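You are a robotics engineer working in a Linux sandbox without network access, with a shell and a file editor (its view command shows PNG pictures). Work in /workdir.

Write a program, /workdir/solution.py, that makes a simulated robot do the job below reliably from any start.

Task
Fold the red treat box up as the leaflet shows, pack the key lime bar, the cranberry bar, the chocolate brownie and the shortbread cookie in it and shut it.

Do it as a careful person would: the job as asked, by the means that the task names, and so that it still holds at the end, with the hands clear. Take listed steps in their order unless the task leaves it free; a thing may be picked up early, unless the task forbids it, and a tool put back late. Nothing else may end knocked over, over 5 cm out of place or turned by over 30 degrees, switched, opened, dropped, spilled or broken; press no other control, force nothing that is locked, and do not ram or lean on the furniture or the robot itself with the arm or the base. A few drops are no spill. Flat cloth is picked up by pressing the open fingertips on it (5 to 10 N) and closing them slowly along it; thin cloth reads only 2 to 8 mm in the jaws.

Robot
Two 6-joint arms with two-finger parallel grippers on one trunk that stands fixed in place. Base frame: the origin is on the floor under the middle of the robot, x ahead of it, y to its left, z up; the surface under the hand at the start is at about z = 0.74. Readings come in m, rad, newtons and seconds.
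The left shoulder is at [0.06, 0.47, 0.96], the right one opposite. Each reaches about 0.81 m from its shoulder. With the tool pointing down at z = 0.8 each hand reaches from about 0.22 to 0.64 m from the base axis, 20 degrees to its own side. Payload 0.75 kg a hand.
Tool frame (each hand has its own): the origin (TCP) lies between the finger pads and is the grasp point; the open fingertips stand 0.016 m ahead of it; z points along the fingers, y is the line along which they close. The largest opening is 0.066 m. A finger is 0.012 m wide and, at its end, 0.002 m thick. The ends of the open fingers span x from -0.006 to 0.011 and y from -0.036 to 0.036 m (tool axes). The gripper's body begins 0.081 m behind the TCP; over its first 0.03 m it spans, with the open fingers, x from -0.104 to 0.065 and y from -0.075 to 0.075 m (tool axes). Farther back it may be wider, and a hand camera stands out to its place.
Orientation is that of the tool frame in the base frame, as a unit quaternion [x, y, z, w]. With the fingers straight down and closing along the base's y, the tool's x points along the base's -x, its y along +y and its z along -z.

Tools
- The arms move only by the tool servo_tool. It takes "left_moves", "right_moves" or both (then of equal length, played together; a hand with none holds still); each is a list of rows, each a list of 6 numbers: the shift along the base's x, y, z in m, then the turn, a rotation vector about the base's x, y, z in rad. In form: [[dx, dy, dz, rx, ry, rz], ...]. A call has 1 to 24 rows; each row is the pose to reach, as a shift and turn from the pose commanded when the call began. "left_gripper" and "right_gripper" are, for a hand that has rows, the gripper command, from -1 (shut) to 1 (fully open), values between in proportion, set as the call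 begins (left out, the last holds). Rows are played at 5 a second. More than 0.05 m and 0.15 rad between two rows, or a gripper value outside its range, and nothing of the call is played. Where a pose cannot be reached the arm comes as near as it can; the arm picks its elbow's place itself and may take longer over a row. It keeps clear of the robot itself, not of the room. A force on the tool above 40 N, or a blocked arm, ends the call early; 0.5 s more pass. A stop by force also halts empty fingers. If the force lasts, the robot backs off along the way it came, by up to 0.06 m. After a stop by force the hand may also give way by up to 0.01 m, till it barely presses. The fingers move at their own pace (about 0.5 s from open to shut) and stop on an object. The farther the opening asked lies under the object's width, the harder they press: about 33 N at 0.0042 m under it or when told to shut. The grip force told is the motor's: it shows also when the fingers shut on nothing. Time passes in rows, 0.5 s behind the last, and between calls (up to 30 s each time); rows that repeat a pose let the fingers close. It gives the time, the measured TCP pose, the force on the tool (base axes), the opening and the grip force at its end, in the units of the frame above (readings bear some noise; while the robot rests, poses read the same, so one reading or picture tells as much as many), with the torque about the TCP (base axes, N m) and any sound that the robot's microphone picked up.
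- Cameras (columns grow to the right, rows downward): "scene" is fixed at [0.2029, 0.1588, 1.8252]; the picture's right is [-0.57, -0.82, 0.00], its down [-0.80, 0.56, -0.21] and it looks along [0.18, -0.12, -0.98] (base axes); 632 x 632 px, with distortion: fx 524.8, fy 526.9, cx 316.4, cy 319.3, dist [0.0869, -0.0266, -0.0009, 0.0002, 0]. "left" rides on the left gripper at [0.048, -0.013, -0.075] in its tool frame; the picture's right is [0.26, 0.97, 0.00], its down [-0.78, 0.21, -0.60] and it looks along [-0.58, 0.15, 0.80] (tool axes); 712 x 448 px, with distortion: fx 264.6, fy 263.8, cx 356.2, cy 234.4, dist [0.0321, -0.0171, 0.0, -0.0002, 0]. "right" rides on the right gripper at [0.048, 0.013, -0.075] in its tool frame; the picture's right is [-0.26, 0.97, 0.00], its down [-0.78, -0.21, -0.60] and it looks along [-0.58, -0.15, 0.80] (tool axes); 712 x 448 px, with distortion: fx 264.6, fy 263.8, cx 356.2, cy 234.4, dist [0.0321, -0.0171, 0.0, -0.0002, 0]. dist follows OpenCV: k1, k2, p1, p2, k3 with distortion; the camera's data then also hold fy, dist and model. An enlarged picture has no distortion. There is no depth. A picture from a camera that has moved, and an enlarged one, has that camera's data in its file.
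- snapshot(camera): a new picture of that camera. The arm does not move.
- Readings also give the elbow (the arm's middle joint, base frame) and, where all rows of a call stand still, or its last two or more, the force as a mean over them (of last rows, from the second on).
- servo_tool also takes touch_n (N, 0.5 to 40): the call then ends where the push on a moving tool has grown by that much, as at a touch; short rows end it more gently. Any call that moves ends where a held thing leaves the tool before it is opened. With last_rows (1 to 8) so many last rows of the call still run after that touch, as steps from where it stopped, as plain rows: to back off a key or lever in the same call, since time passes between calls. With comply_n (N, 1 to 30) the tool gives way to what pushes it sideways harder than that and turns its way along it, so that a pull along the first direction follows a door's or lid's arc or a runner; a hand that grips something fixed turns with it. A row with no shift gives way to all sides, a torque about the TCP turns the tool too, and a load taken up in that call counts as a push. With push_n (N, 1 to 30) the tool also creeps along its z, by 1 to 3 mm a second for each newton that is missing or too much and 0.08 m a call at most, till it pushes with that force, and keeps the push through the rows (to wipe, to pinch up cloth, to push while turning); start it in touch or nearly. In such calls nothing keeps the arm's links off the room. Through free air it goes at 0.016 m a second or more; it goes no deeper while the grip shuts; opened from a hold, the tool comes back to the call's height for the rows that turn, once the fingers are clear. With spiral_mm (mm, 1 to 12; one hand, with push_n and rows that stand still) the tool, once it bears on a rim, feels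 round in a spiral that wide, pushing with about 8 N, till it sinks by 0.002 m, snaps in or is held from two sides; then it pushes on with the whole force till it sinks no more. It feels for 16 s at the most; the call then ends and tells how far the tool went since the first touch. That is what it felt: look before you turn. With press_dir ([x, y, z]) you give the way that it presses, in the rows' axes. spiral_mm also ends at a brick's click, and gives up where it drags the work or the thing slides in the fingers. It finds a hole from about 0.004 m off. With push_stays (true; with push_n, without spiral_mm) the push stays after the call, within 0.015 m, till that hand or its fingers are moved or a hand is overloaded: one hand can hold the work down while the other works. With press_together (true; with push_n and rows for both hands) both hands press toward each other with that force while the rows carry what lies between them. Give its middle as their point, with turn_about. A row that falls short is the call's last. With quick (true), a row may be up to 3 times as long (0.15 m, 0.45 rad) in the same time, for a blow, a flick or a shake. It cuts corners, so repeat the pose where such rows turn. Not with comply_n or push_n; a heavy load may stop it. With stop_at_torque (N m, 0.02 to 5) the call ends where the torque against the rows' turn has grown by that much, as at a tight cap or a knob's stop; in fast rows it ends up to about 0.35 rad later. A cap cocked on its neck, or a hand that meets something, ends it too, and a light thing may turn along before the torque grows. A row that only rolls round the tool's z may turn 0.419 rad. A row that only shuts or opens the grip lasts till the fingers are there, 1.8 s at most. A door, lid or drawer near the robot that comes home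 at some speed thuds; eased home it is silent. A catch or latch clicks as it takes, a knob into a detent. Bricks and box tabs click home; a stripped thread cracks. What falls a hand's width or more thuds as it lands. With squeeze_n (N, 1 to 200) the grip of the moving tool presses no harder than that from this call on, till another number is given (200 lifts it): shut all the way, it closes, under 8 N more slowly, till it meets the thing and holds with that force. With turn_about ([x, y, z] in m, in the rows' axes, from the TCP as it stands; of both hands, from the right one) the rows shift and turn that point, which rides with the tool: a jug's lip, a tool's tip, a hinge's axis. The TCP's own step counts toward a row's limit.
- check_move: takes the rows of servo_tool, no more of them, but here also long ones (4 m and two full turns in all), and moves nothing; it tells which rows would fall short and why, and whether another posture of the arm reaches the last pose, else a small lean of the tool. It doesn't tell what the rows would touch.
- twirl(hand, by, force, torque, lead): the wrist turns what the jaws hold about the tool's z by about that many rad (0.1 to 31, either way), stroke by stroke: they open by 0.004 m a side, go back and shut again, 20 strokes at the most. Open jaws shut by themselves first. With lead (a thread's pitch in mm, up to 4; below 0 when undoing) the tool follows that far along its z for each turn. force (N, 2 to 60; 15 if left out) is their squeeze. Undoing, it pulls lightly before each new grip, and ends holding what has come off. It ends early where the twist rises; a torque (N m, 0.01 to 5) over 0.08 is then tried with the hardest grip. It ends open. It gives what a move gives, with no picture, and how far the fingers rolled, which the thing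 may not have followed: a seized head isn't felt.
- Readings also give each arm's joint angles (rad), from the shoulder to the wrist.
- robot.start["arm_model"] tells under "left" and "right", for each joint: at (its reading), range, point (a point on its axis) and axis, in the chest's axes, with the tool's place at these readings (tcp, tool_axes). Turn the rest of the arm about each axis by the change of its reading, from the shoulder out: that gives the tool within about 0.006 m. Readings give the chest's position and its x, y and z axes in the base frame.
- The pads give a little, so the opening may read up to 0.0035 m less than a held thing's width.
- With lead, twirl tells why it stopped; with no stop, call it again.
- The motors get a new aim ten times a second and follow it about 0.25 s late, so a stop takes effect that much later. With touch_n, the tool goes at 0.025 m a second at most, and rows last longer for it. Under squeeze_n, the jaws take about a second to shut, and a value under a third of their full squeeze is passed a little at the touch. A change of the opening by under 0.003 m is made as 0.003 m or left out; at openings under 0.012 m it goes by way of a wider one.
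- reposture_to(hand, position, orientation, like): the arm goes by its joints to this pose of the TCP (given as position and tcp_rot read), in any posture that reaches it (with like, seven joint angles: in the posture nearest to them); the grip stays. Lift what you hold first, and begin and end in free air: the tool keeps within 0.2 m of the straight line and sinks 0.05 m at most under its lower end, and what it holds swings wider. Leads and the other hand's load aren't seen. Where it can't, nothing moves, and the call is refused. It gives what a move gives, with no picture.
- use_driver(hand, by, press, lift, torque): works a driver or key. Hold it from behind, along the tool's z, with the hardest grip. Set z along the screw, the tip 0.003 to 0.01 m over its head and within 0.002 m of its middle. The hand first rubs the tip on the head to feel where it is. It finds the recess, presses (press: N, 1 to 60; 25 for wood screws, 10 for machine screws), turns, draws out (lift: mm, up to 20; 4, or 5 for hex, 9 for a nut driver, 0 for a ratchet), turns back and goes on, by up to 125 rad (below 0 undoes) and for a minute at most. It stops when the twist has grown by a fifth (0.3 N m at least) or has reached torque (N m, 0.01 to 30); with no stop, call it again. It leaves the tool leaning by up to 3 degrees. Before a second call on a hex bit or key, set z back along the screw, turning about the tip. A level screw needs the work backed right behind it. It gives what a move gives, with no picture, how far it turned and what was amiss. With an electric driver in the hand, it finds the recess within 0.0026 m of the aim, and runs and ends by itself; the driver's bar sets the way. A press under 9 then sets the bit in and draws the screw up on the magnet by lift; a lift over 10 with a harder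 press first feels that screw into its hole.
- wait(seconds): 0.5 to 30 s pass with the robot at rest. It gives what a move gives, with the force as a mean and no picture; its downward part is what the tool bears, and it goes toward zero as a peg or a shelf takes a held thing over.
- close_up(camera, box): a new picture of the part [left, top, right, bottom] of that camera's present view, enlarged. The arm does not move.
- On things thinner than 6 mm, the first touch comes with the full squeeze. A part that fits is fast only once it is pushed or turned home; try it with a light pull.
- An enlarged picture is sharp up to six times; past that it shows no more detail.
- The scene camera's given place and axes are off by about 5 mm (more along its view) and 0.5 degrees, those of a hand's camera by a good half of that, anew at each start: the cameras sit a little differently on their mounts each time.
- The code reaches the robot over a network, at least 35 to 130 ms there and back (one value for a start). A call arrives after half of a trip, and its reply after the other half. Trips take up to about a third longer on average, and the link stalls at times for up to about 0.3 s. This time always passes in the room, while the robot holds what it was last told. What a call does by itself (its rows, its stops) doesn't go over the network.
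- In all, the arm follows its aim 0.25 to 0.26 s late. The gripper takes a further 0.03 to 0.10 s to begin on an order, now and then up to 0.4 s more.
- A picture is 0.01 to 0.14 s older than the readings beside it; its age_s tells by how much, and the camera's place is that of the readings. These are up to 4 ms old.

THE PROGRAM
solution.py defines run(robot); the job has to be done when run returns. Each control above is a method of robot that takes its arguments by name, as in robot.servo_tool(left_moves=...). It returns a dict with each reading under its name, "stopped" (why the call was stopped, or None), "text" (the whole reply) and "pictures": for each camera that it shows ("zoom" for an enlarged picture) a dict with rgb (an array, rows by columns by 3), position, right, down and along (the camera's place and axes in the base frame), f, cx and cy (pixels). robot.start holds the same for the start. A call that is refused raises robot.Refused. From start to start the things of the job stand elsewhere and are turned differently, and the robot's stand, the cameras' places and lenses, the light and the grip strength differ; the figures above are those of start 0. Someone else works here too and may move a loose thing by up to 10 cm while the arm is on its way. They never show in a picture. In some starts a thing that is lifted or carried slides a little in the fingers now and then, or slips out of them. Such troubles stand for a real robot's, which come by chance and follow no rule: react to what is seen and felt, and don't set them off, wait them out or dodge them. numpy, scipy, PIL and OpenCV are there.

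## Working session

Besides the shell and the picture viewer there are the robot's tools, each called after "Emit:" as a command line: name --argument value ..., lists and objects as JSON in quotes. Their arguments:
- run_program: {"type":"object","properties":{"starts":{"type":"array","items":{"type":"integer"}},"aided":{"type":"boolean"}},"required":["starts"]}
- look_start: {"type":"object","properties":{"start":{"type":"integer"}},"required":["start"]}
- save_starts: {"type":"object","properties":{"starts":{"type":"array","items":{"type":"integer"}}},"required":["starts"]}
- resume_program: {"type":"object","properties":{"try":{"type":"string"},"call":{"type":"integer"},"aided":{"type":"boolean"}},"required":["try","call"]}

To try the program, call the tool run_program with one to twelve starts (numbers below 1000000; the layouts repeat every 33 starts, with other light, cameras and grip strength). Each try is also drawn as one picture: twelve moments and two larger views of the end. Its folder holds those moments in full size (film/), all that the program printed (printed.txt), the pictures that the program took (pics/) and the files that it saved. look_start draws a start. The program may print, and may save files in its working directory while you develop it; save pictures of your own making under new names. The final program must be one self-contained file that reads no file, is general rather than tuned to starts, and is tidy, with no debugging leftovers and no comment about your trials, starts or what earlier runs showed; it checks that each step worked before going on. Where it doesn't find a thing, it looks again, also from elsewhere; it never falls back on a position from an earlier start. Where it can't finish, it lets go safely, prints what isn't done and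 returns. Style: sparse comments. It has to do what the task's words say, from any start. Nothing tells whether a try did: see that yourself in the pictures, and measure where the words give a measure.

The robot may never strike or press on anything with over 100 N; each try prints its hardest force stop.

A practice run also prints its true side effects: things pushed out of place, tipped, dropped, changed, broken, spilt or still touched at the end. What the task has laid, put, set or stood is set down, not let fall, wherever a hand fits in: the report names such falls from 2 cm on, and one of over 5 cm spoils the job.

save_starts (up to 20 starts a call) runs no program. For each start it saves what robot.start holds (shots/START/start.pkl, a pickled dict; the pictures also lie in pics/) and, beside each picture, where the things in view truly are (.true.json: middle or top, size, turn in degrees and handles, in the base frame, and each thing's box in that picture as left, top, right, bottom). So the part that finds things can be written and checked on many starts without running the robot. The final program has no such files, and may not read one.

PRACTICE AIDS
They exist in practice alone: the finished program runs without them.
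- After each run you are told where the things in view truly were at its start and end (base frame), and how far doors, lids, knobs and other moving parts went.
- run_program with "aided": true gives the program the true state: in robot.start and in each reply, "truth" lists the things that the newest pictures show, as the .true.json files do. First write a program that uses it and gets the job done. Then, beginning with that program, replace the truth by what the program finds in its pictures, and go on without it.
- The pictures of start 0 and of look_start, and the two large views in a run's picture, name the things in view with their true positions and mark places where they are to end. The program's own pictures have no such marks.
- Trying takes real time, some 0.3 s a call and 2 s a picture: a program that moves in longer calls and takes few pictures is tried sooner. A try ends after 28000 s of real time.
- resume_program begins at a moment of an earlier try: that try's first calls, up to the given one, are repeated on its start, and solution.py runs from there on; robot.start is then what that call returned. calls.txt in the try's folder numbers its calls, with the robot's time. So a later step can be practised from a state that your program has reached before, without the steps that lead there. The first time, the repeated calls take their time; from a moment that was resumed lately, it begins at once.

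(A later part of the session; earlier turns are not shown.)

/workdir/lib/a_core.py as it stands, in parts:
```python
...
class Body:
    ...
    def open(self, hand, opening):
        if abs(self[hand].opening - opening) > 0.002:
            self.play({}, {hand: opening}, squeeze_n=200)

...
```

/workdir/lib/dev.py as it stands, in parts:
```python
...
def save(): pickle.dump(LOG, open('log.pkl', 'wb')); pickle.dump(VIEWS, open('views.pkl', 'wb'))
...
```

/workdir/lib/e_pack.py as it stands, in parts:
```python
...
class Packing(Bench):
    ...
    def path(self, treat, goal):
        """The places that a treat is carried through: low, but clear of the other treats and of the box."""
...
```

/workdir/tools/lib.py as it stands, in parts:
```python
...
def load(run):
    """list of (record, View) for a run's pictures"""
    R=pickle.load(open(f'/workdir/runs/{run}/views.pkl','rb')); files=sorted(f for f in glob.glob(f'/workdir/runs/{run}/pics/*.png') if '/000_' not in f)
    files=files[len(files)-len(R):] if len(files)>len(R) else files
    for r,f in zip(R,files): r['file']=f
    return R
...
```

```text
truly, at the end (base frame, m): red treat box middle [0.417, 0.096, 0.741], turned -179.0 degrees; key lime bar middle [0.452, 0.118, 0.752], turned -89.0 degrees; red treat box inside top [0.417, 0.094, 0.743], turned -179.0 degrees; cranberry bar middle [0.377, 0.118, 0.752], turned -90.0 degrees; chocolate brownie middle [0.45, 0.057, 0.752], turned -178.0 degrees; red treat box wall top middle [0.415, 0.174, 0.789], turned to 94.0 degrees (shut 90.0, open 0.0); red treat box front wall middle [0.415, 0.178, 0.766], turned to 89.4 degrees (shut 90.0, open 0.0); red treat box lid flap middle [0.415, 0.166, 0.769], turned to 86.9 degrees (shut 90.0, open 0.0); red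 treat box inner wall middle [0.415, 0.17, 0.765], turned to 85.1 degrees (shut 90.0, open 0.0); red treat box right front ear middle [0.358, 0.173, 0.766], turned to 89.6 degrees (shut 90.0, open 0.0); red treat box left front ear middle [0.472, 0.176, 0.765], turned to 89.6 degrees (shut 90.0, open 0.0); red treat box lid middle [0.417, 0.089, 0.789], turned to 92.7 degrees (shut 90.0, open 0.0); red treat box right lid wing middle [0.337, 0.09, 0.771], turned to 94.2 degrees (shut 90.0, open 0.0); red treat box right side middle [0.331, 0.093, 0.766], turned to 89.7 degrees (shut 90.0, open 0.0); red treat box left lid wing middle [0.497, 0.094, 0.771], turned to 97.0 degrees (shut 90.0, open 0.0); red treat box left side middle [0.503, 0.098, 0.766], turned to 91.4 degrees (shut 90.0, open 0.0)
truly, parts that move: red treat box right front ear turns from 90 (shut) to 0 (open) degrees: -0 at the start, -53.5 to 151.4 on the way, 89.6 at the end; red treat box right lid wing turns from 90 (shut) to 0 (open) degrees: 0 at the start, 0 to 162.4 on the way, 94.2 at the end; red treat box right back ear turns from 90 (shut) to 0 (open) degrees: 0 at the start, -53.5 to 158.4 on the way, 90.6 at the end; red treat box inner wall turns from 90 (shut) to 0 (open) degrees: 0 at the start, -0.1 to 110.3 on the way, 85.1 at the end; red treat box wall top turns from 90 (shut) to 0 (open) degrees: -0 at the start, -3.6 to 98.6 on the way, 94 at the end; red treat box lid turns from 90 (shut) to 0 (open) degrees: 0 at the start, -1.2 to 92.7 on the way, 92.7 at the end; red treat box front wall turns from 90 (shut) to 0 (open) degrees: -0 at the start, -1.8 to 90.6 on the way, 89.4 at the end; red treat box back wall turns from 90 (shut) to 0 (open) degrees: -0 at the start, -0.5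 to 90.5 on the way, 87.5 at the end
pack the key lime bar: the key lime bar is no longer seen in its place
The box is folded, packed and shut.

start 41: the program ran to its end; ended at 1039 s after 529 calls; force stops 0; side effects: none; picture: runs/070_start41/film.png
truly, at the start (base frame, m): red treat box middle [0.472, 0.058, 0.741], turned 161.0 degrees; key lime bar middle [0.386, 0.405, 0.749], turned 138.0 degrees; red treat box inside top [0.472, 0.056, 0.743], turned 161.0 degrees; cranberry bar middle [0.451, 0.309, 0.749], turned 117.0 degrees; chocolate brownie middle [0.335, 0.28, 0.749], turned -26.0 degrees; shortbread cookie middle [0.382, -0.364, 0.749], turned 59.0 degrees; red treat box right back ear middle [0.333, -0.005, 0.741], turned to 0.0 degrees (shut 90.0, open 0.0); red treat box right lid wing middle [0.308, -0.107, 0.741], turned to 0.0 degrees (shut 90.0, open 0.0); red treat box right front ear middle [0.403, 0.196, 0.741], turned to -0.0 degrees (shut 90.0, open 0.0); red treat box right side middle [0.368, 0.094, 0.741], turned to 0.0 degrees (shut 90.0, open 0.0); red treat box back wall middle [0.437, -0.042, 0.741], turned to -0.0 degrees (shut 90.0, open 0.0); red treat box lid middle [0.404, -0.137, 0.741], turned to 0.0 degrees (shut 90.0, open 0.0); red treat box inner wall middle [0.525, 0.209, 0.741], turned to 0.0 degrees (shut 90.0, open 0.0); red treat box wall top middle [0.516, 0.183, 0.741], turned to -0.0 degrees (shut 90.0, open 0.0); red treat box front wall middle [0.507, 0.157, 0.741], turned to -0.0 degrees (shut 90.0, open 0.0); red treat box lid flap middle [0.372, -0.228, 0.741], turned to 0.0 degrees (shut 90.0, open 0.0)
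truly, at the end (base frame, m): red treat box middle [0.416, 0.1, 0.741], turned 180.0 degrees; key lime bar middle [0.453, 0.125, 0.752], turned -94.0 degrees; red treat box inside top [0.416, 0.098, 0.743], turned 180.0 degrees; cranberry bar middle [0.376, 0.121, 0.752], turned 88.0 degrees; chocolate brownie middle [0.445, 0.052, 0.752], turned 0.0 degrees; red treat box wall top middle [0.417, 0.179, 0.79], turned to 85.9 degrees (shut 90.0, open 0.0); red treat box front wall middle [0.417, 0.182, 0.766], turned to 89.4 degrees (shut 90.0, open 0.0); red treat box lid flap middle [0.417, 0.17, 0.774], turned to 88.2 degrees (shut 90.0, open 0.0); red treat box inner wall middle [0.417, 0.175, 0.766], turned to 93.2 degrees (shut 90.0, open 0.0); red treat box right front ear middle [0.359, 0.179, 0.766], turned to 89.6 degrees (shut 90.0, open 0.0); red treat box left front ear middle [0.474, 0.178, 0.766], turned to 89.6 degrees (shut 90.0, open 0.0); red treat box lid middle [0.416, 0.093, 0.792], turned to 91.1 degrees (shut 90.0, open 0.0); flashlight battery middle [0.546, 0.58, 0.889], turned -90.0 degrees; red treat box right lid wing middle [0.335, 0.097, 0.773], turned to 93.3 degrees (shut 90.0, open 0.0); red treat box right side middle [0.329, 0.101, 0.766], turned to 89.0 degrees (shut 90.0, open 0.0); red treat box left lid wing middle [0.498, 0.096, 0.773], turned to 92.3 degrees (shut 90.0, open 0.0)
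truly, parts that move: red treat box right back ear turns from 90 (shut) to 0 (open) degrees: 0 at the start, -30.3 to 155.3 on the way, 89.4 at the end; red treat box right lid wing turns from 90 (shut) to 0 (open) degrees: 0 at the start, 0 to 158.8 on the way, 93.3 at the end; red treat box right front ear turns from 90 (shut) to 0 (open) degrees: -0 at the start, -30.3 to 149.4 on the way, 89.6 at the end; red treat box right side turns from 90 (shut) to 0 (open) degrees: 0 at the start, 0 to 147.3 on the way, 89 at the end; red treat box back wall turns from 90 (shut) to 0 (open) degrees: -0 at the start, -0.6 to 90.5 on the way, 87.3 at the end; red treat box lid turns from 90 (shut) to 0 (open) degrees: 0 at the start, -1.2 to 91.1 on the way, 91.1 at the end; red treat box inner wall turns from 90 (shut) to 0 (open) degrees: 0 at the start, 0 to 110.3 on the way, 93.2 at the end; red treat box wall top turns from 90 (shut) to 0 (open) degrees: -0 at the start, -4 to 98.2 on the way, 85.9 at the end
The box is folded, packed and shut.

start 45: the program ran to its end; ended at 954 s after 510 calls; force stops 0; side effects: none; picture: runs/070_start45/film.png
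truly, at the start (base frame, m): red treat box middle [0.464, 0.074, 0.741], turned 172.0 degrees; key lime bar middle [0.406, 0.33, 0.749], turned 156.0 degrees; red treat box inside top [0.464, 0.073, 0.743], turned 172.0 degrees; cranberry bar middle [0.508, 0.322, 0.749], turned -105.0 degrees; chocolate brownie middle [0.603, 0.339, 0.749], turned 108.0 degrees; shortbread cookie middle [0.582, -0.338, 0.749], turned 141.0 degrees; red treat box right back ear middle [0.34, -0.014, 0.741], turned to 0.0 degrees (shut 90.0, open 0.0); red treat box right lid wing middle [0.335, -0.119, 0.741], turned to 0.0 degrees (shut 90.0, open 0.0); red treat box back wall middle [0.449, -0.03, 0.741], turned to -0.0 degrees (shut 90.0, open 0.0); red treat box inner wall middle [0.487, 0.233, 0.741], turned to 0.0 degrees (shut 90.0, open 0.0); red treat box wall top middle [0.483, 0.206, 0.741], turned to -0.0 degrees (shut 90.0, open 0.0); red treat box lid middle [0.435, -0.13, 0.741], turned to 0.0 degrees (shut 90.0, open 0.0); red treat box right front ear middle [0.37, 0.196, 0.741], turned to -0.0 degrees (shut 90.0, open 0.0); red treat box front wall middle [0.479, 0.179, 0.741], turned to -0.0 degrees (shut 90.0, open 0.0); red treat box right side middle [0.355, 0.09, 0.741], turned to 0.0 degrees (shut 90.0, open 0.0); red treat box lid flap middle [0.422, -0.225, 0.741], turned to 0.0 degrees (shut 90.0, open 0.0)
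truly, at the end (base frame, m): red treat box middle [0.411, 0.102, 0.741], turned -179.0 degrees; key lime bar middle [0.448, 0.131, 0.752], turned 91.0 degrees; red treat box inside top [0.411, 0.1, 0.743], turned -179.0 degrees; cranberry bar middle [0.37, 0.127, 0.752], turned 87.0 degrees; chocolate brownie middle [0.446, 0.057, 0.752], turned 91.0 degrees; shortbread cookie middle [0.375, 0.06, 0.752], turned 143.0 degrees; red treat box wall top middle [0.409, 0.18, 0.789], turned to 94.0 degrees (shut 90.0, open 0.0); red treat box front wall middle [0.409, 0.184, 0.766], turned to 89.4 degrees (shut 90.0, open 0.0); red treat box lid flap middle [0.409, 0.172, 0.77], turned to 87.0 degrees (shut 90.0, open 0.0); red treat box inner wall middle [0.409, 0.176, 0.765], turned to 85.1 degrees (shut 90.0, open 0.0); red treat box right front ear middle [0.352, 0.179, 0.766], turned to 89.6 degrees (shut 90.0, open 0.0); red treat box left front ear middle [0.467, 0.181, 0.766], turned to 89.6 degrees (shut 90.0, open 0.0); red treat box lid middle [0.411, 0.095, 0.789], turned to 92.6 degrees (shut 90.0, open 0.0); red treat box right lid wing middle [0.33, 0.096, 0.771], turned to 93.5 degrees (shut 90.0, open 0.0); red treat box right side middle [0.324, 0.1, 0.766], turned to 89.7 degrees (shut 90.0, open 0.0); red treat box left lid wing middle [0.491, 0.099, 0.771], turned to 97.5 degrees (shut 90.0, open 0.0)
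truly, parts that move: red treat box right back ear turns from 90 (shut) to 0 (open) degrees: 0 at the start, -41.9 to 156.3 on the way, 89.4 at the end; red treat box right lid wing turns from 90 (shut) to 0 (open) degrees: 0 at the start, 0 to 161.1 on the way, 93.5 at the end; red treat box back wall turns from 90 (shut) to 0 (open) degrees: -0 at the start, -0.2 to 90.5 on the way, 87.4 at the end; red treat box inner wall turns from 90 (shut) to 0 (open) degrees: 0 at the start, -0.1 to 102.8 on the way, 85.1 at the end; red treat box wall top turns from 90 (shut) to 0 (open) degrees: -0 at the start, -3.8 to 98.3 on the way, 94 at the end; red treat box lid turns from 90 (shut) to 0 (open) degrees: 0 at the start, -1.1 to 92.6 on the way, 92.6 at the end; red treat box right front ear turns from 90 (shut) to 0 (open) degrees: -0 at the start, -42 to 150.6 on the way, 89.6 at the end; red treat box front wall turns from 90 (shut) to 0 (open) degrees: -0 at the start, -1.7 to 90.6 on the way, 89.4 at the end
The box is folded, packed and shut.

start 46: the program ran to its end; ended at 994 s after 512 calls; force stops 0; side effects: none; picture: runs/070_start46/film.png
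truly, at the start (base frame, m): red treat box middle [0.435, 0.116, 0.741], turned 176.0 degrees; key lime bar middle [0.416, 0.394, 0.749], turned 129.0 degrees; red treat box inside top [0.435, 0.115, 0.743], turned 176.0 degrees; cranberry bar middle [0.659, 0.356, 0.749], turned 47.0 degrees; chocolate brownie middle [0.645, 0.135, 0.749], turned -11.0 degrees; shortbread cookie middle [0.401, -0.267, 0.749], turned -61.0 degrees; red treat box inner wall middle [0.446, 0.276, 0.741], turned to 0.0 degrees (shut 90.0, open 0.0); red treat box right lid wing middle [0.321, -0.086, 0.741], turned to 0.0 degrees (shut 90.0, open 0.0); red treat box wall top middle [0.444, 0.249, 0.741], turned to -0.0 degrees (shut 90.0, open 0.0); red treat box lid middle [0.422, -0.09, 0.741], turned to 0.0 degrees (shut 90.0, open 0.0); red treat box right back ear middle [0.318, 0.019, 0.741], turned to 0.0 degrees (shut 90.0, open 0.0); red treat box front wall middle [0.442, 0.222, 0.741], turned to -0.0 degrees (shut 90.0, open 0.0); red treat box back wall middle [0.428, 0.011, 0.741], turned to -0.0 degrees (shut 90.0, open 0.0); red treat box lid flap middle [0.416, -0.185, 0.741], turned to 0.0 degrees (shut 90.0, open 0.0); red treat box right front ear middle [0.332, 0.231, 0.741], turned to -0.0 degrees (shut 90.0, open 0.0); red treat box left front ear middle [0.553, 0.216, 0.741], turned to -0.0 degrees (shut 90.0, open 0.0)
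truly, at the end (base frame, m): red treat box middle [0.418, 0.099, 0.741], turned -177.0 degrees; key lime bar middle [0.454, 0.127, 0.752], turned 92.0 degrees; red treat box inside top [0.418, 0.097, 0.743], turned -177.0 degrees; cranberry bar middle [0.376, 0.125, 0.752], turned -88.0 degrees; chocolate brownie middle [0.452, 0.056, 0.752], turned 3.0 degrees; shortbread cookie middle [0.387, 0.057, 0.752], turned 62.0 degrees; red treat box wall top middle [0.413, 0.177, 0.789], turned to 94.3 degrees (shut 90.0, open 0.0); red treat box front wall middle [0.413, 0.18, 0.766], turned to 89.4 degrees (shut 90.0, open 0.0); red treat box lid flap middle [0.413, 0.169, 0.77], turned to 87.0 degrees (shut 90.0, open 0.0); red treat box inner wall middle [0.413, 0.173, 0.765], turned to 84.8 degrees (shut 90.0, open 0.0); red treat box right front ear middle [0.356, 0.174, 0.766], turned to 89.6 degrees (shut 90.0, open 0.0); red treat box left front ear middle [0.47, 0.18, 0.765], turned to 89.6 degrees (shut 90.0, open 0.0); red treat box lid middle [0.418, 0.092, 0.789], turned to 92.6 degrees (shut 90.0, open 0.0); red treat box right lid wing middle [0.337, 0.09, 0.771], turned to 93.3 degrees (shut 90.0, open 0.0); red treat box right side middle [0.331, 0.094, 0.766], turned to 89.7 degrees (shut 90.0, open 0.0); red treat box left lid wing middle [0.498, 0.1, 0.771], turned to 94.0 degrees (shut 90.0, open 0.0)
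truly, parts that move: red treat box inner wall turns from 90 (shut) to 0 (open) degrees: 0 at the start, 0 to 109.2 on the way, 84.8 at the end; red treat box right lid wing turns from 90 (shut) to 0 (open) degrees: 0 at the start, 0 to 157.6 on the way, 93.3 at the end; red treat box wall top turns from 90 (shut) to 0 (open) degrees: -0 at the start, -0 to 98.8 on the way, 94.3 at the end; red treat box lid turns from 90 (shut) to 0 (open) degrees: 0 at the start, -1.2 to 92.6 on the way, 92.6 at the end; red treat box right back ear turns from 90 (shut) to 0 (open) degrees: 0 at the start, -43.5 to 156.6 on the way, 89.9 at the end; red treat box front wall turns from 90 (shut) to 0 (open) degrees: -0 at the start, -0.2 to 90.6 on the way, 89.4 at the end; red treat box back wall turns from 90 (shut) to 0 (open) degrees: -0 at the start, -1.3 to 90.5 on the way, 87.4 at the end; red treat box lid flap turns from 90 (shut) to 0 (open) degrees: 0 at the start, 0 to 119.2 on the way, 87 at the end
The box is folded, packed and shut.

start 48: the program ran to its end; ended at 1037 s after 530 calls; force stops 0; side effects: none; picture: runs/070_start48/film.png
truly, at the start (base frame, m): red treat box middle [0.404, 0.08, 0.741], turned -179.0 degrees; key lime bar middle [0.394, 0.336, 0.749], turned 65.0 degrees; red treat box inside top [0.404, 0.078, 0.743], turned -179.0 degrees; cranberry bar middle [0.309, 0.42, 0.749], turned 56.0 degrees; chocolate brownie middle [0.677, 0.266, 0.749], turned -150.0 degrees; shortbread cookie middle [0.474, -0.334, 0.749], turned -168.0 degrees; red treat box back wall middle [0.406, -0.026, 0.741], turned to -0.0 degrees (shut 90.0, open 0.0); red treat box right back ear middle [0.296, -0.027, 0.741], turned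 to 0.0 degrees (shut 90.0, open 0.0); red treat box lid middle [0.408, -0.126, 0.741], turned to 0.0 degrees (shut 90.0, open 0.0); red treat box right side middle [0.294, 0.078, 0.741], turned to 0.0 degrees (shut 90.0, open 0.0); red treat box right lid wing middle [0.308, -0.131, 0.741], turned to 0.0 degrees (shut 90.0, open 0.0); red treat box left back ear middle [0.517, -0.023, 0.741], turned to 0.0 degrees (shut 90.0, open 0.0); red treat box left lid wing middle [0.509, -0.128, 0.741], turned to 0.0 degrees (shut 90.0, open 0.0); red treat box left side middle [0.515, 0.082, 0.741], turned to 0.0 degrees (shut 90.0, open 0.0); red treat box lid flap middle [0.41, -0.222, 0.741], turned to 0.0 degrees (shut 90.0, open 0.0); red treat box front wall middle [0.402, 0.186, 0.741], turned to -0.0 degrees (shut 90.0, open 0.0)
truly, at the end (base frame, m): red treat box middle [0.419, 0.087, 0.741], turned -179.0 degrees; key lime bar middle [0.457, 0.114, 0.752], turned -87.0 degrees; red treat box inside top [0.419, 0.086, 0.743], turned -179.0 degrees; cranberry bar middle [0.38, 0.11, 0.752], turned 93.0 degrees; chocolate brownie middle [0.454, 0.049, 0.752], turned -88.0 degrees; shortbread cookie middle [0.384, 0.044, 0.752], turned -167.0 degrees; red treat box wall top middle [0.417, 0.166, 0.789], turned to 94.2 degrees (shut 90.0, open 0.0); red treat box front wall middle [0.417, 0.169, 0.766], turned to 89.4 degrees (shut 90.0, open 0.0); red treat box inner wall middle [0.417, 0.162, 0.765], turned to 85.0 degrees (shut 90.0, open 0.0); red treat box lid flap middle [0.417, 0.158, 0.769], turned to 86.8 degrees (shut 90.0, open 0.0); red treat box right front ear middle [0.36, 0.164, 0.766], turned to 89.6 degrees (shut 90.0, open 0.0); red treat box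 left front ear middle [0.474, 0.167, 0.765], turned to 89.6 degrees (shut 90.0, open 0.0); flashlight battery middle [0.546, 0.58, 0.889], turned -90.0 degrees; red treat box lid middle [0.419, 0.08, 0.789], turned to 92.8 degrees (shut 90.0, open 0.0); red treat box right lid wing middle [0.339, 0.081, 0.771], turned to 94.2 degrees (shut 90.0, open 0.0); red treat box left lid wing middle [0.499, 0.085, 0.771], turned to 96.0 degrees (shut 90.0, open 0.0)
truly, parts that move: red treat box back wall turns from 90 (shut) to 0 (open) degrees: -0 at the start, -0.4 to 90.5 on the way, 87.5 at the end; red treat box right back ear turns from 90 (shut) to 0 (open) degrees: 0 at the start, -54.3 to 157 on the way, 90.8 at the end; red treat box lid turns from 90 (shut) to 0 (open) degrees: 0 at the start, -1.2 to 92.8 on the way, 92.8 at the end; red treat box right side turns from 90 (shut) to 0 (open) degrees: 0 at the start, 0 to 153.4 on the way, 89.8 at the end; red treat box right lid wing turns from 90 (shut) to 0 (open) degrees: 0 at the start, 0 to 161.3 on the way, 94.2 at the end; red treat box left back ear turns from 90 (shut) to 0 (open) degrees: 0 at the start, -71.1 to 152.5 on the way, 89.8 at the end; red treat box left lid wing turns from 90 (shut) to 0 (open) degrees: 0 at the start, 0 to 162.1 on the way, 96 at the end; red treat box left side turns from 90 (shut) to 0 (open) degrees: 0 at the start, 0 to 158.6 on the way, 91.4 at the end
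The box is folded, packed and shut.

start 49: the program ran to its end; ended at 1114 s after 607 calls; force stops 0; side effects: none; picture: runs/070_start49/film.png
truly, at the start (base frame, m): red treat box middle [0.424, 0.047, 0.741], turned 170.0 degrees; key lime bar middle [0.355, 0.35, 0.749], turned 153.0 degrees; red treat box inside top [0.423, 0.046, 0.743], turned 170.0 degrees; cranberry bar middle [0.52, 0.352, 0.749], turned -73.0 degrees; chocolate brownie middle [0.462, 0.434, 0.749], turned 91.0 degrees; shortbread cookie middle [0.597, -0.221, 0.749], turned 15.0 degrees; red treat box right back ear middle [0.297, -0.037, 0.741], turned to 0.0 degrees (shut 90.0, open 0.0); red treat box right side middle [0.315, 0.067, 0.741], turned to 0.0 degrees (shut 90.0, open 0.0); red treat box back wall middle [0.405, -0.057, 0.741], turned to -0.0 degrees (shut 90.0, open 0.0); red treat box right lid wing middle [0.288, -0.141, 0.741], turned to 0.0 degrees (shut 90.0, open 0.0); red treat box right front ear middle [0.333, 0.172, 0.741], turned to -0.0 degrees (shut 90.0, open 0.0); red treat box lid middle [0.388, -0.156, 0.741], turned to 0.0 degrees (shut 90.0, open 0.0); red treat box front wall middle [0.442, 0.152, 0.741], turned to -0.0 degrees (shut 90.0, open 0.0); red treat box wall top middle [0.447, 0.179, 0.741], turned to -0.0 degrees (shut 90.0, open 0.0); red treat box inner wall middle [0.451, 0.205, 0.741], turned to 0.0 degrees (shut 90.0, open 0.0); red treat box left back ear middle [0.514, -0.075, 0.741], turned to 0.0 degrees (shut 90.0, open 0.0)
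truly, at the end (base frame, m): red treat box middle [0.412, 0.106, 0.741], turned 179.0 degrees; key lime bar middle [0.449, 0.13, 0.752], turned 89.0 degrees; red treat box inside top [0.412, 0.105, 0.743], turned 179.0 degrees; cranberry bar middle [0.374, 0.133, 0.752], turned -90.0 degrees; chocolate brownie middle [0.444, 0.063, 0.752], turned 90.0 degrees; shortbread cookie middle [0.374, 0.066, 0.752], turned 12.0 degrees; red treat box wall top middle [0.414, 0.185, 0.789], turned to 94.2 degrees (shut 90.0, open 0.0); red treat box front wall middle [0.414, 0.188, 0.766], turned to 89.4 degrees (shut 90.0, open 0.0); red treat box lid flap middle [0.414, 0.177, 0.77], turned to 87.2 degrees (shut 90.0, open 0.0); red treat box right front ear middle [0.357, 0.186, 0.766], turned to 89.6 degrees (shut 90.0, open 0.0); red treat box inner wall middle [0.414, 0.181, 0.765], turned to 84.9 degrees (shut 90.0, open 0.0); red treat box left front ear middle [0.471, 0.183, 0.765], turned to 89.6 degrees (shut 90.0, open 0.0); red treat box lid middle [0.412, 0.099, 0.79], turned to 92.4 degrees (shut 90.0, open 0.0); red treat box right lid wing middle [0.331, 0.104, 0.771], turned to 93.2 degrees (shut 90.0, open 0.0); red treat box right side middle [0.326, 0.108, 0.766], turned to 89.7 degrees (shut 90.0, open 0.0); red treat box left lid wing middle [0.492, 0.101, 0.771], turned to 96.7 degrees (shut 90.0, open 0.0)
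truly, parts that move: red treat box right back ear turns from 90 (shut) to 0 (open) degrees: 0 at the start, -30.6 to 156.1 on the way, 89.9 at the end; red treat box right side turns from 90 (shut) to 0 (open) degrees: 0 at the start, 0 to 147.4 on the way, 89.7 at the end; red treat box back wall turns from 90 (shut) to 0 (open) degrees: -0 at the start, -1.2 to 90.5 on the way, 87.4 at the end; red treat box right lid wing turns from 90 (shut) to 0 (open) degrees: 0 at the start, 0 to 161.2 on the way, 93.2 at the end; red treat box right front ear turns from 90 (shut) to 0 (open) degrees: -0 at the start, -30.7 to 151.5 on the way, 89.6 at the end; red treat box lid turns from 90 (shut) to 0 (open) degrees: 0 at the start, -1.2 to 92.4 on the way, 92.4 at the end; red treat box front wall turns from 90 (shut) to 0 (open) degrees: -0 at the start, -0.6 to 90.7 on the way, 89.4 at the end; red treat box wall top turns from 90 (shut) to 0 (open) degrees: -0 at the start, -2 to 98.5 on the way, 94.2 at the end
move the shortbread cookie aside: the right hand cannot reach [ 0.599 -0.225  0.744]
pack the chocolate brownie: the chocolate brownie is no longer seen in its place
The box is folded, packed and shut.

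start 51: the program ran to its end; ended at 998 s after 531 calls; force stops 0; side effects: none; picture: runs/070_start51/film.png
truly, at the start (base frame, m): red treat box middle [0.424, 0.149, 0.741], turned -175.0 degrees; key lime bar middle [0.431, 0.468, 0.749], turned -144.0 degrees; red treat box inside top [0.424, 0.148, 0.743], turned -175.0 degrees; cranberry bar middle [0.326, 0.401, 0.749], turned -169.0 degrees; chocolate brownie middle [0.588, 0.349, 0.749], turned 123.0 degrees; shortbread cookie middle [0.48, -0.237, 0.749], turned 94.0 degrees; red treat box inner wall middle [0.41, 0.309, 0.741], turned to 0.0 degrees (shut 90.0, open 0.0); red treat box wall top middle [0.412, 0.282, 0.741], turned to -0.0 degrees (shut 90.0, open 0.0); red treat box front wall middle [0.415, 0.255, 0.741], turned to -0.0 degrees (shut 90.0, open 0.0); red treat box right front ear middle [0.304, 0.247, 0.741], turned to -0.0 degrees (shut 90.0, open 0.0); red treat box left front ear middle [0.525, 0.266, 0.741], turned to -0.0 degrees (shut 90.0, open 0.0); red treat box right side middle [0.314, 0.14, 0.741], turned to 0.0 degrees (shut 90.0, open 0.0); red treat box left side middle [0.534, 0.159, 0.741], turned to 0.0 degrees (shut 90.0, open 0.0)
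truly, at the end (base frame, m): red treat box middle [0.417, 0.095, 0.741], turned 180.0 degrees; red treat box inside top [0.417, 0.094, 0.743], turned 180.0 degrees; cranberry bar middle [0.378, 0.124, 0.752], turned -89.0 degrees; chocolate brownie middle [0.45, 0.048, 0.752], turned 90.0 degrees; shortbread cookie middle [0.383, 0.049, 0.752], turned -147.0 degrees; red treat box wall top middle [0.417, 0.174, 0.789], turned to 94.4 degrees (shut 90.0, open 0.0); red treat box front wall middle [0.417, 0.177, 0.766], turned to 89.4 degrees (shut 90.0, open 0.0); red treat box right front ear middle [0.36, 0.174, 0.766], turned to 89.6 degrees (shut 90.0, open 0.0); red treat box lid flap middle [0.417, 0.166, 0.77], turned to 87.0 degrees (shut 90.0, open 0.0); red treat box inner wall middle [0.417, 0.17, 0.765], turned to 84.7 degrees (shut 90.0, open 0.0); red treat box left front ear middle [0.474, 0.174, 0.765], turned to 89.6 degrees (shut 90.0, open 0.0); red treat box lid middle [0.417, 0.088, 0.79], turned to 92.5 degrees (shut 90.0, open 0.0); red treat box right lid wing middle [0.336, 0.091, 0.771], turned to 92.9 degrees (shut 90.0, open 0.0); red treat box right side middle [0.33, 0.095, 0.766], turned to 89.7 degrees (shut 90.0, open 0.0); red treat box left lid wing middle [0.498, 0.091, 0.771], turned to 91.4 degrees (shut 90.0, open 0.0); red treat box left side middle [0.503, 0.095, 0.766], turned to 91.3 degrees (shut 90.0, open 0.0)
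truly, parts that move: red treat box inner wall turns from 90 (shut) to 0 (open) degrees: 0 at the start, 0 to 111.2 on the way, 84.7 at the end; red treat box wall top turns from 90 (shut) to 0 (open) degrees: -0 at the start, -0.3 to 98.6 on the way, 94.4 at the end; red treat box front wall turns from 90 (shut) to 0 (open) degrees: -0 at the start, -0.3 to 90.7 on the way, 89.4 at the end; red treat box right front ear turns from 90 (shut) to 0 (open) degrees: -0 at the start, -41.7 to 148.9 on the way, 89.6 at the end; red treat box left front ear turns from 90 (shut) to 0 (open) degrees: -0 at the start, -72.7 to 148.5 on the way, 89.6 at the end; red treat box right side turns from 90 (shut) to 0 (open) degrees: 0 at the start, 0 to 150 on the way, 89.7 at the end; red treat box left side turns from 90 (shut) to 0 (open) degrees: 0 at the start, 0 to 159.1 on the way, 91.3 at the end; red treat box lid flap turns from 90 (shut) to 0 (open) degrees: 0 at the start, 0 to 118 on the way, 87 at the end
The box is folded, packed and shut.
```

```bash
cd /workdir && cat tools/inside.py; ls runs/070_start30 runs/070_start30/film; ls runs/070_start30/pics | tail -12; tail -5 runs/070_start30/calls.txt | cut -c1-200
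```

```text
import sys; sys.path.insert(0,'/workdir/tools')
from lib import *
import re
for r in sorted(sum([glob.glob(f'/workdir/runs/{p}_start*') for p in sys.argv[1:]],[])):
    try: L=pickle.load(open(r+'/log.pkl','rb')); t=open(r+'/dev.txt').read(); n=int(re.search(r'ck shut: call (\d+)',t)[1])
    except Exception as e: continue
    T={}
    for _,_,rep in L[:n]:
        for x in rep.get('truth') or []: T[x['name']]=x
    b=T['red treat box']; rev=abs(b['yaw'])<90; B=Box([*b['centre'][:2],0.74],rot(UP*np.radians(b['yaw']))@np.diag([-1 if rev else 1,1,1]))
    o=''
    for name in TREATS:
        p=B.local(np.array(T[name]['centre'])); e=p[:2]-TREATS[name][3]; per=90 if 'brow' in name else 180
        o+=f" {name[:3]}({e[0]:3.0f},{e[1]:3.0f},{0 if 'cook' in name else (T[name]['yaw']-b['yaw']-90+per/2)%per-per/2:3.0f})"
    seen=re.findall(r'see (\w+) ([\d.]+) .*err\[(.*?)\] (\S+)',t[:t.index('ck shut')])[-4:]
    print(r[-12:],o,'|',' '.join(f"{a[0][:2]} {a[1][1:]}[{','.join(x.rstrip('.') for x in a[2].split())}]" for a in seen))
runs/070_start30:
calls.txt
film
film.png
pics
printed.txt
solution.py

runs/070_start30/film:
00_0s.png
01_29s.png
02_80s.png
03_117s.png
04_165s.png
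05_231s.png
06_367s.png
07_510s.png
08_631s.png
09_742s.png
10_917s.png
11_1070s.png
599_right.json
599_right.png
608_left.json
608_left.png
609_right.json
609_right.png
612_left.json
612_left.png
636_left.json
636_left.png
637_right.json
637_right.png
576 1066.2 s servo_tool
577 1068.5 s reposture_to
578 1069.7 s servo_tool
579 1069.8 s snapshot
580 1069.8 s snapshot
```

View /workdir/runs/070_start41/film.png

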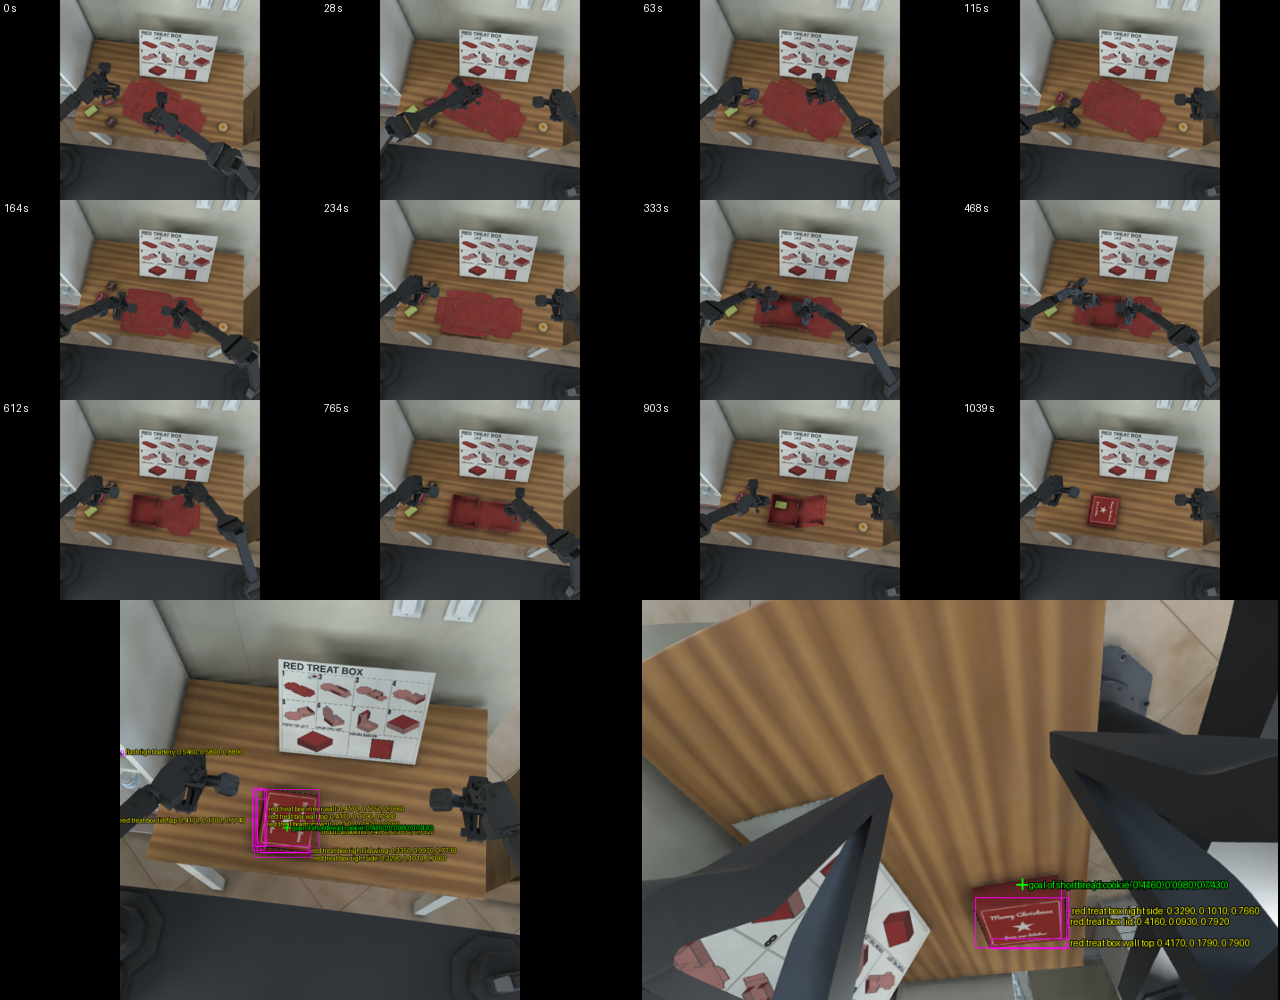

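```bash
cd /workdir && cat > tools/ends.py <<'E'
import sys, glob, json, numpy as np, cv2, os
from PIL import Image, ImageDraw
runs=sorted(glob.glob(f'/workdir/runs/{sys.argv[1]}_start*'), key=lambda r:int(r.split('start')[-1]))
tiles=[]
for r in runs:
    js=sorted(glob.glob(r+'/pics/*.json'), key=lambda f:int(os.path.basename(f).split('_')[0]))
    C=[(f,json.load(open(f))) for f in js if 'true' not in f]
    def pos(c): return np.array(c['position'])
    ins=[f for f,c in C if ('left' in f or 'right' in f) and abs(pos(c)[0]-0.415)<0.05 and 0.12<abs(pos(c)[1])<0.27 and 0.9<pos(c)[2]<0.99]
    a=Image.open(ins[-1].replace('.json','.png')).convert('RGB')
    a=a.crop((186,0,526,300)).resize((249,220))
    last=[f for f,c in C if 'left' in f][-1]
    b=Image.open(last.replace('.json','.png')).convert('RGB'); A=np.array(b).astype(float)
    red=np.log(A[...,0]+6)-1.5*np.log(A[...,1]+6)+0.5*np.log(A[...,2]+6)>0.5
    n,lab,st,ce=cv2.connectedComponentsWithStats(red.astype(np.uint8)); k=1+np.argmax(st[1:,4]); cx,cy=ce[k]
    b=b.crop((int(cx-100),int(cy-80),int(cx+100),int(cy+80))).resize((275,220),Image.LANCZOS)
    t=Image.new('RGB',(528,224)); t.paste(a,(0,0)); t.paste(b,(250,0)); ImageDraw.Draw(t).text((4,4),r.split('/')[-1],fill='yellow'); tiles.append(t)
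W=3; S=Image.new('RGB',(528*W,224*((len(tiles)+W-1)//W)))
for i,t in enumerate(tiles): S.paste(t,(528*(i%W),224*(i//W)))
S.save('/workdir/view/ends.png')
E
python3 tools/ends.py 070
```

```text
(no output)
```

View /workdir/view/ends.png

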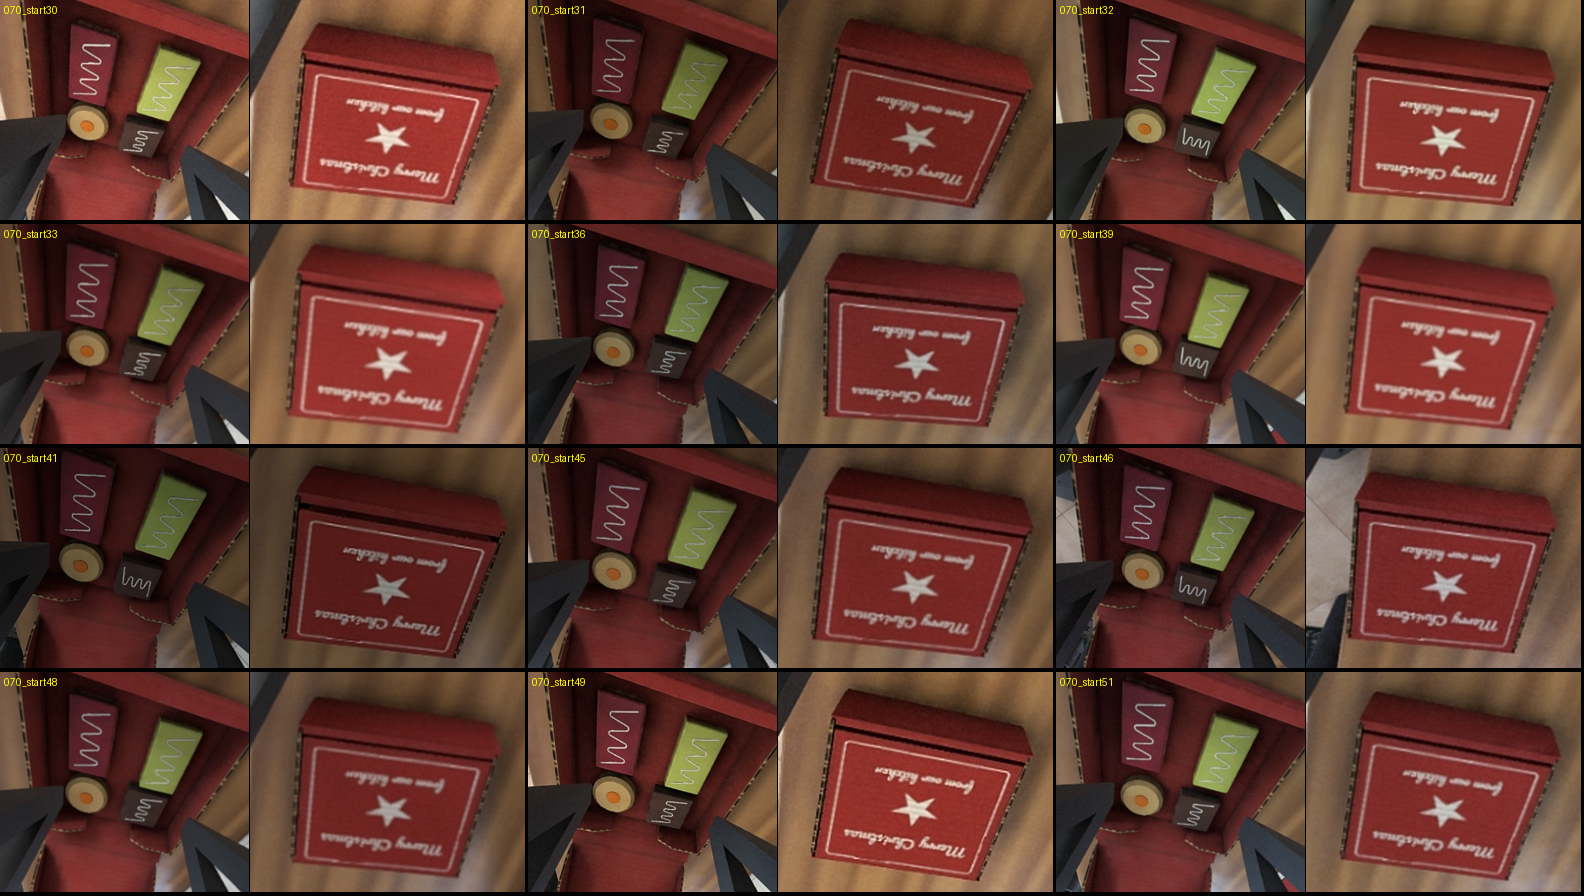

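```bash
cd /workdir; ls view | head -80
```

```text
a.png
ends.png
f00.png
f01.png
f02.png
f03.png
f04.png
f05.png
f06.png
f07.png
f08.png
f09.png
f10.png
f11.png
f12.png
f13.png
f14.png
f15.png
f16.png
f17.png
f18.png
f19.png
f20.png
f21.png
f22.png
f23.png
f24.png
f25.png
f26.png
f27.png
f28.png
f29.png
f30.png
f31.png
f32.png
f33.png
f34.png
f35.png
f36.png
f37.png
f38.png
f39.png
f40.png
f41.png
f42.png
f43.png
f44.png
f45.png
f46.png
f47.png
f48.png
f49.png
f50.png
f51.png
f52.png
f53.png
f54.png
f55.png
f56.png
f57.png
f58.png
f59.png
m.png
mask.npy
o.png
ortho.png
p.png
starts0.png
starts1.png
```

```bash
cd /workdir && grep -v "servo_tool$\|snapshot$\|reposture_to$\|wait$\|close_up$" runs/070_start41/calls.txt | head; for r in runs/068_start*; do echo $r $(grep -c click $r/dev.txt) $(grep click $r/dev.txt | tr -s ' ' | cut -c1-60 | tr '\n' '|'); done
```

```text
runs/068_start128 1 c403 t729 click, click |
runs/068_start161 1 c391 t694 click, click |
runs/068_start53 1 c279 t521 click, click |
runs/068_start54 1 c311 t554 click, click |
runs/068_start55 1 c300 t556 click, click |
runs/068_start56 1 c336 t636 click, click |
runs/068_start57 1 c290 t538 click, click |
runs/068_start59 1 c271 t492 click, click |
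runs/068_start60 1 c310 t556 click, click |
runs/068_start61 1 c377 t701 click, click |
runs/068_start89 1 c267 t499 click, click |
runs/068_start95 1 c427 t753 click, click |
```

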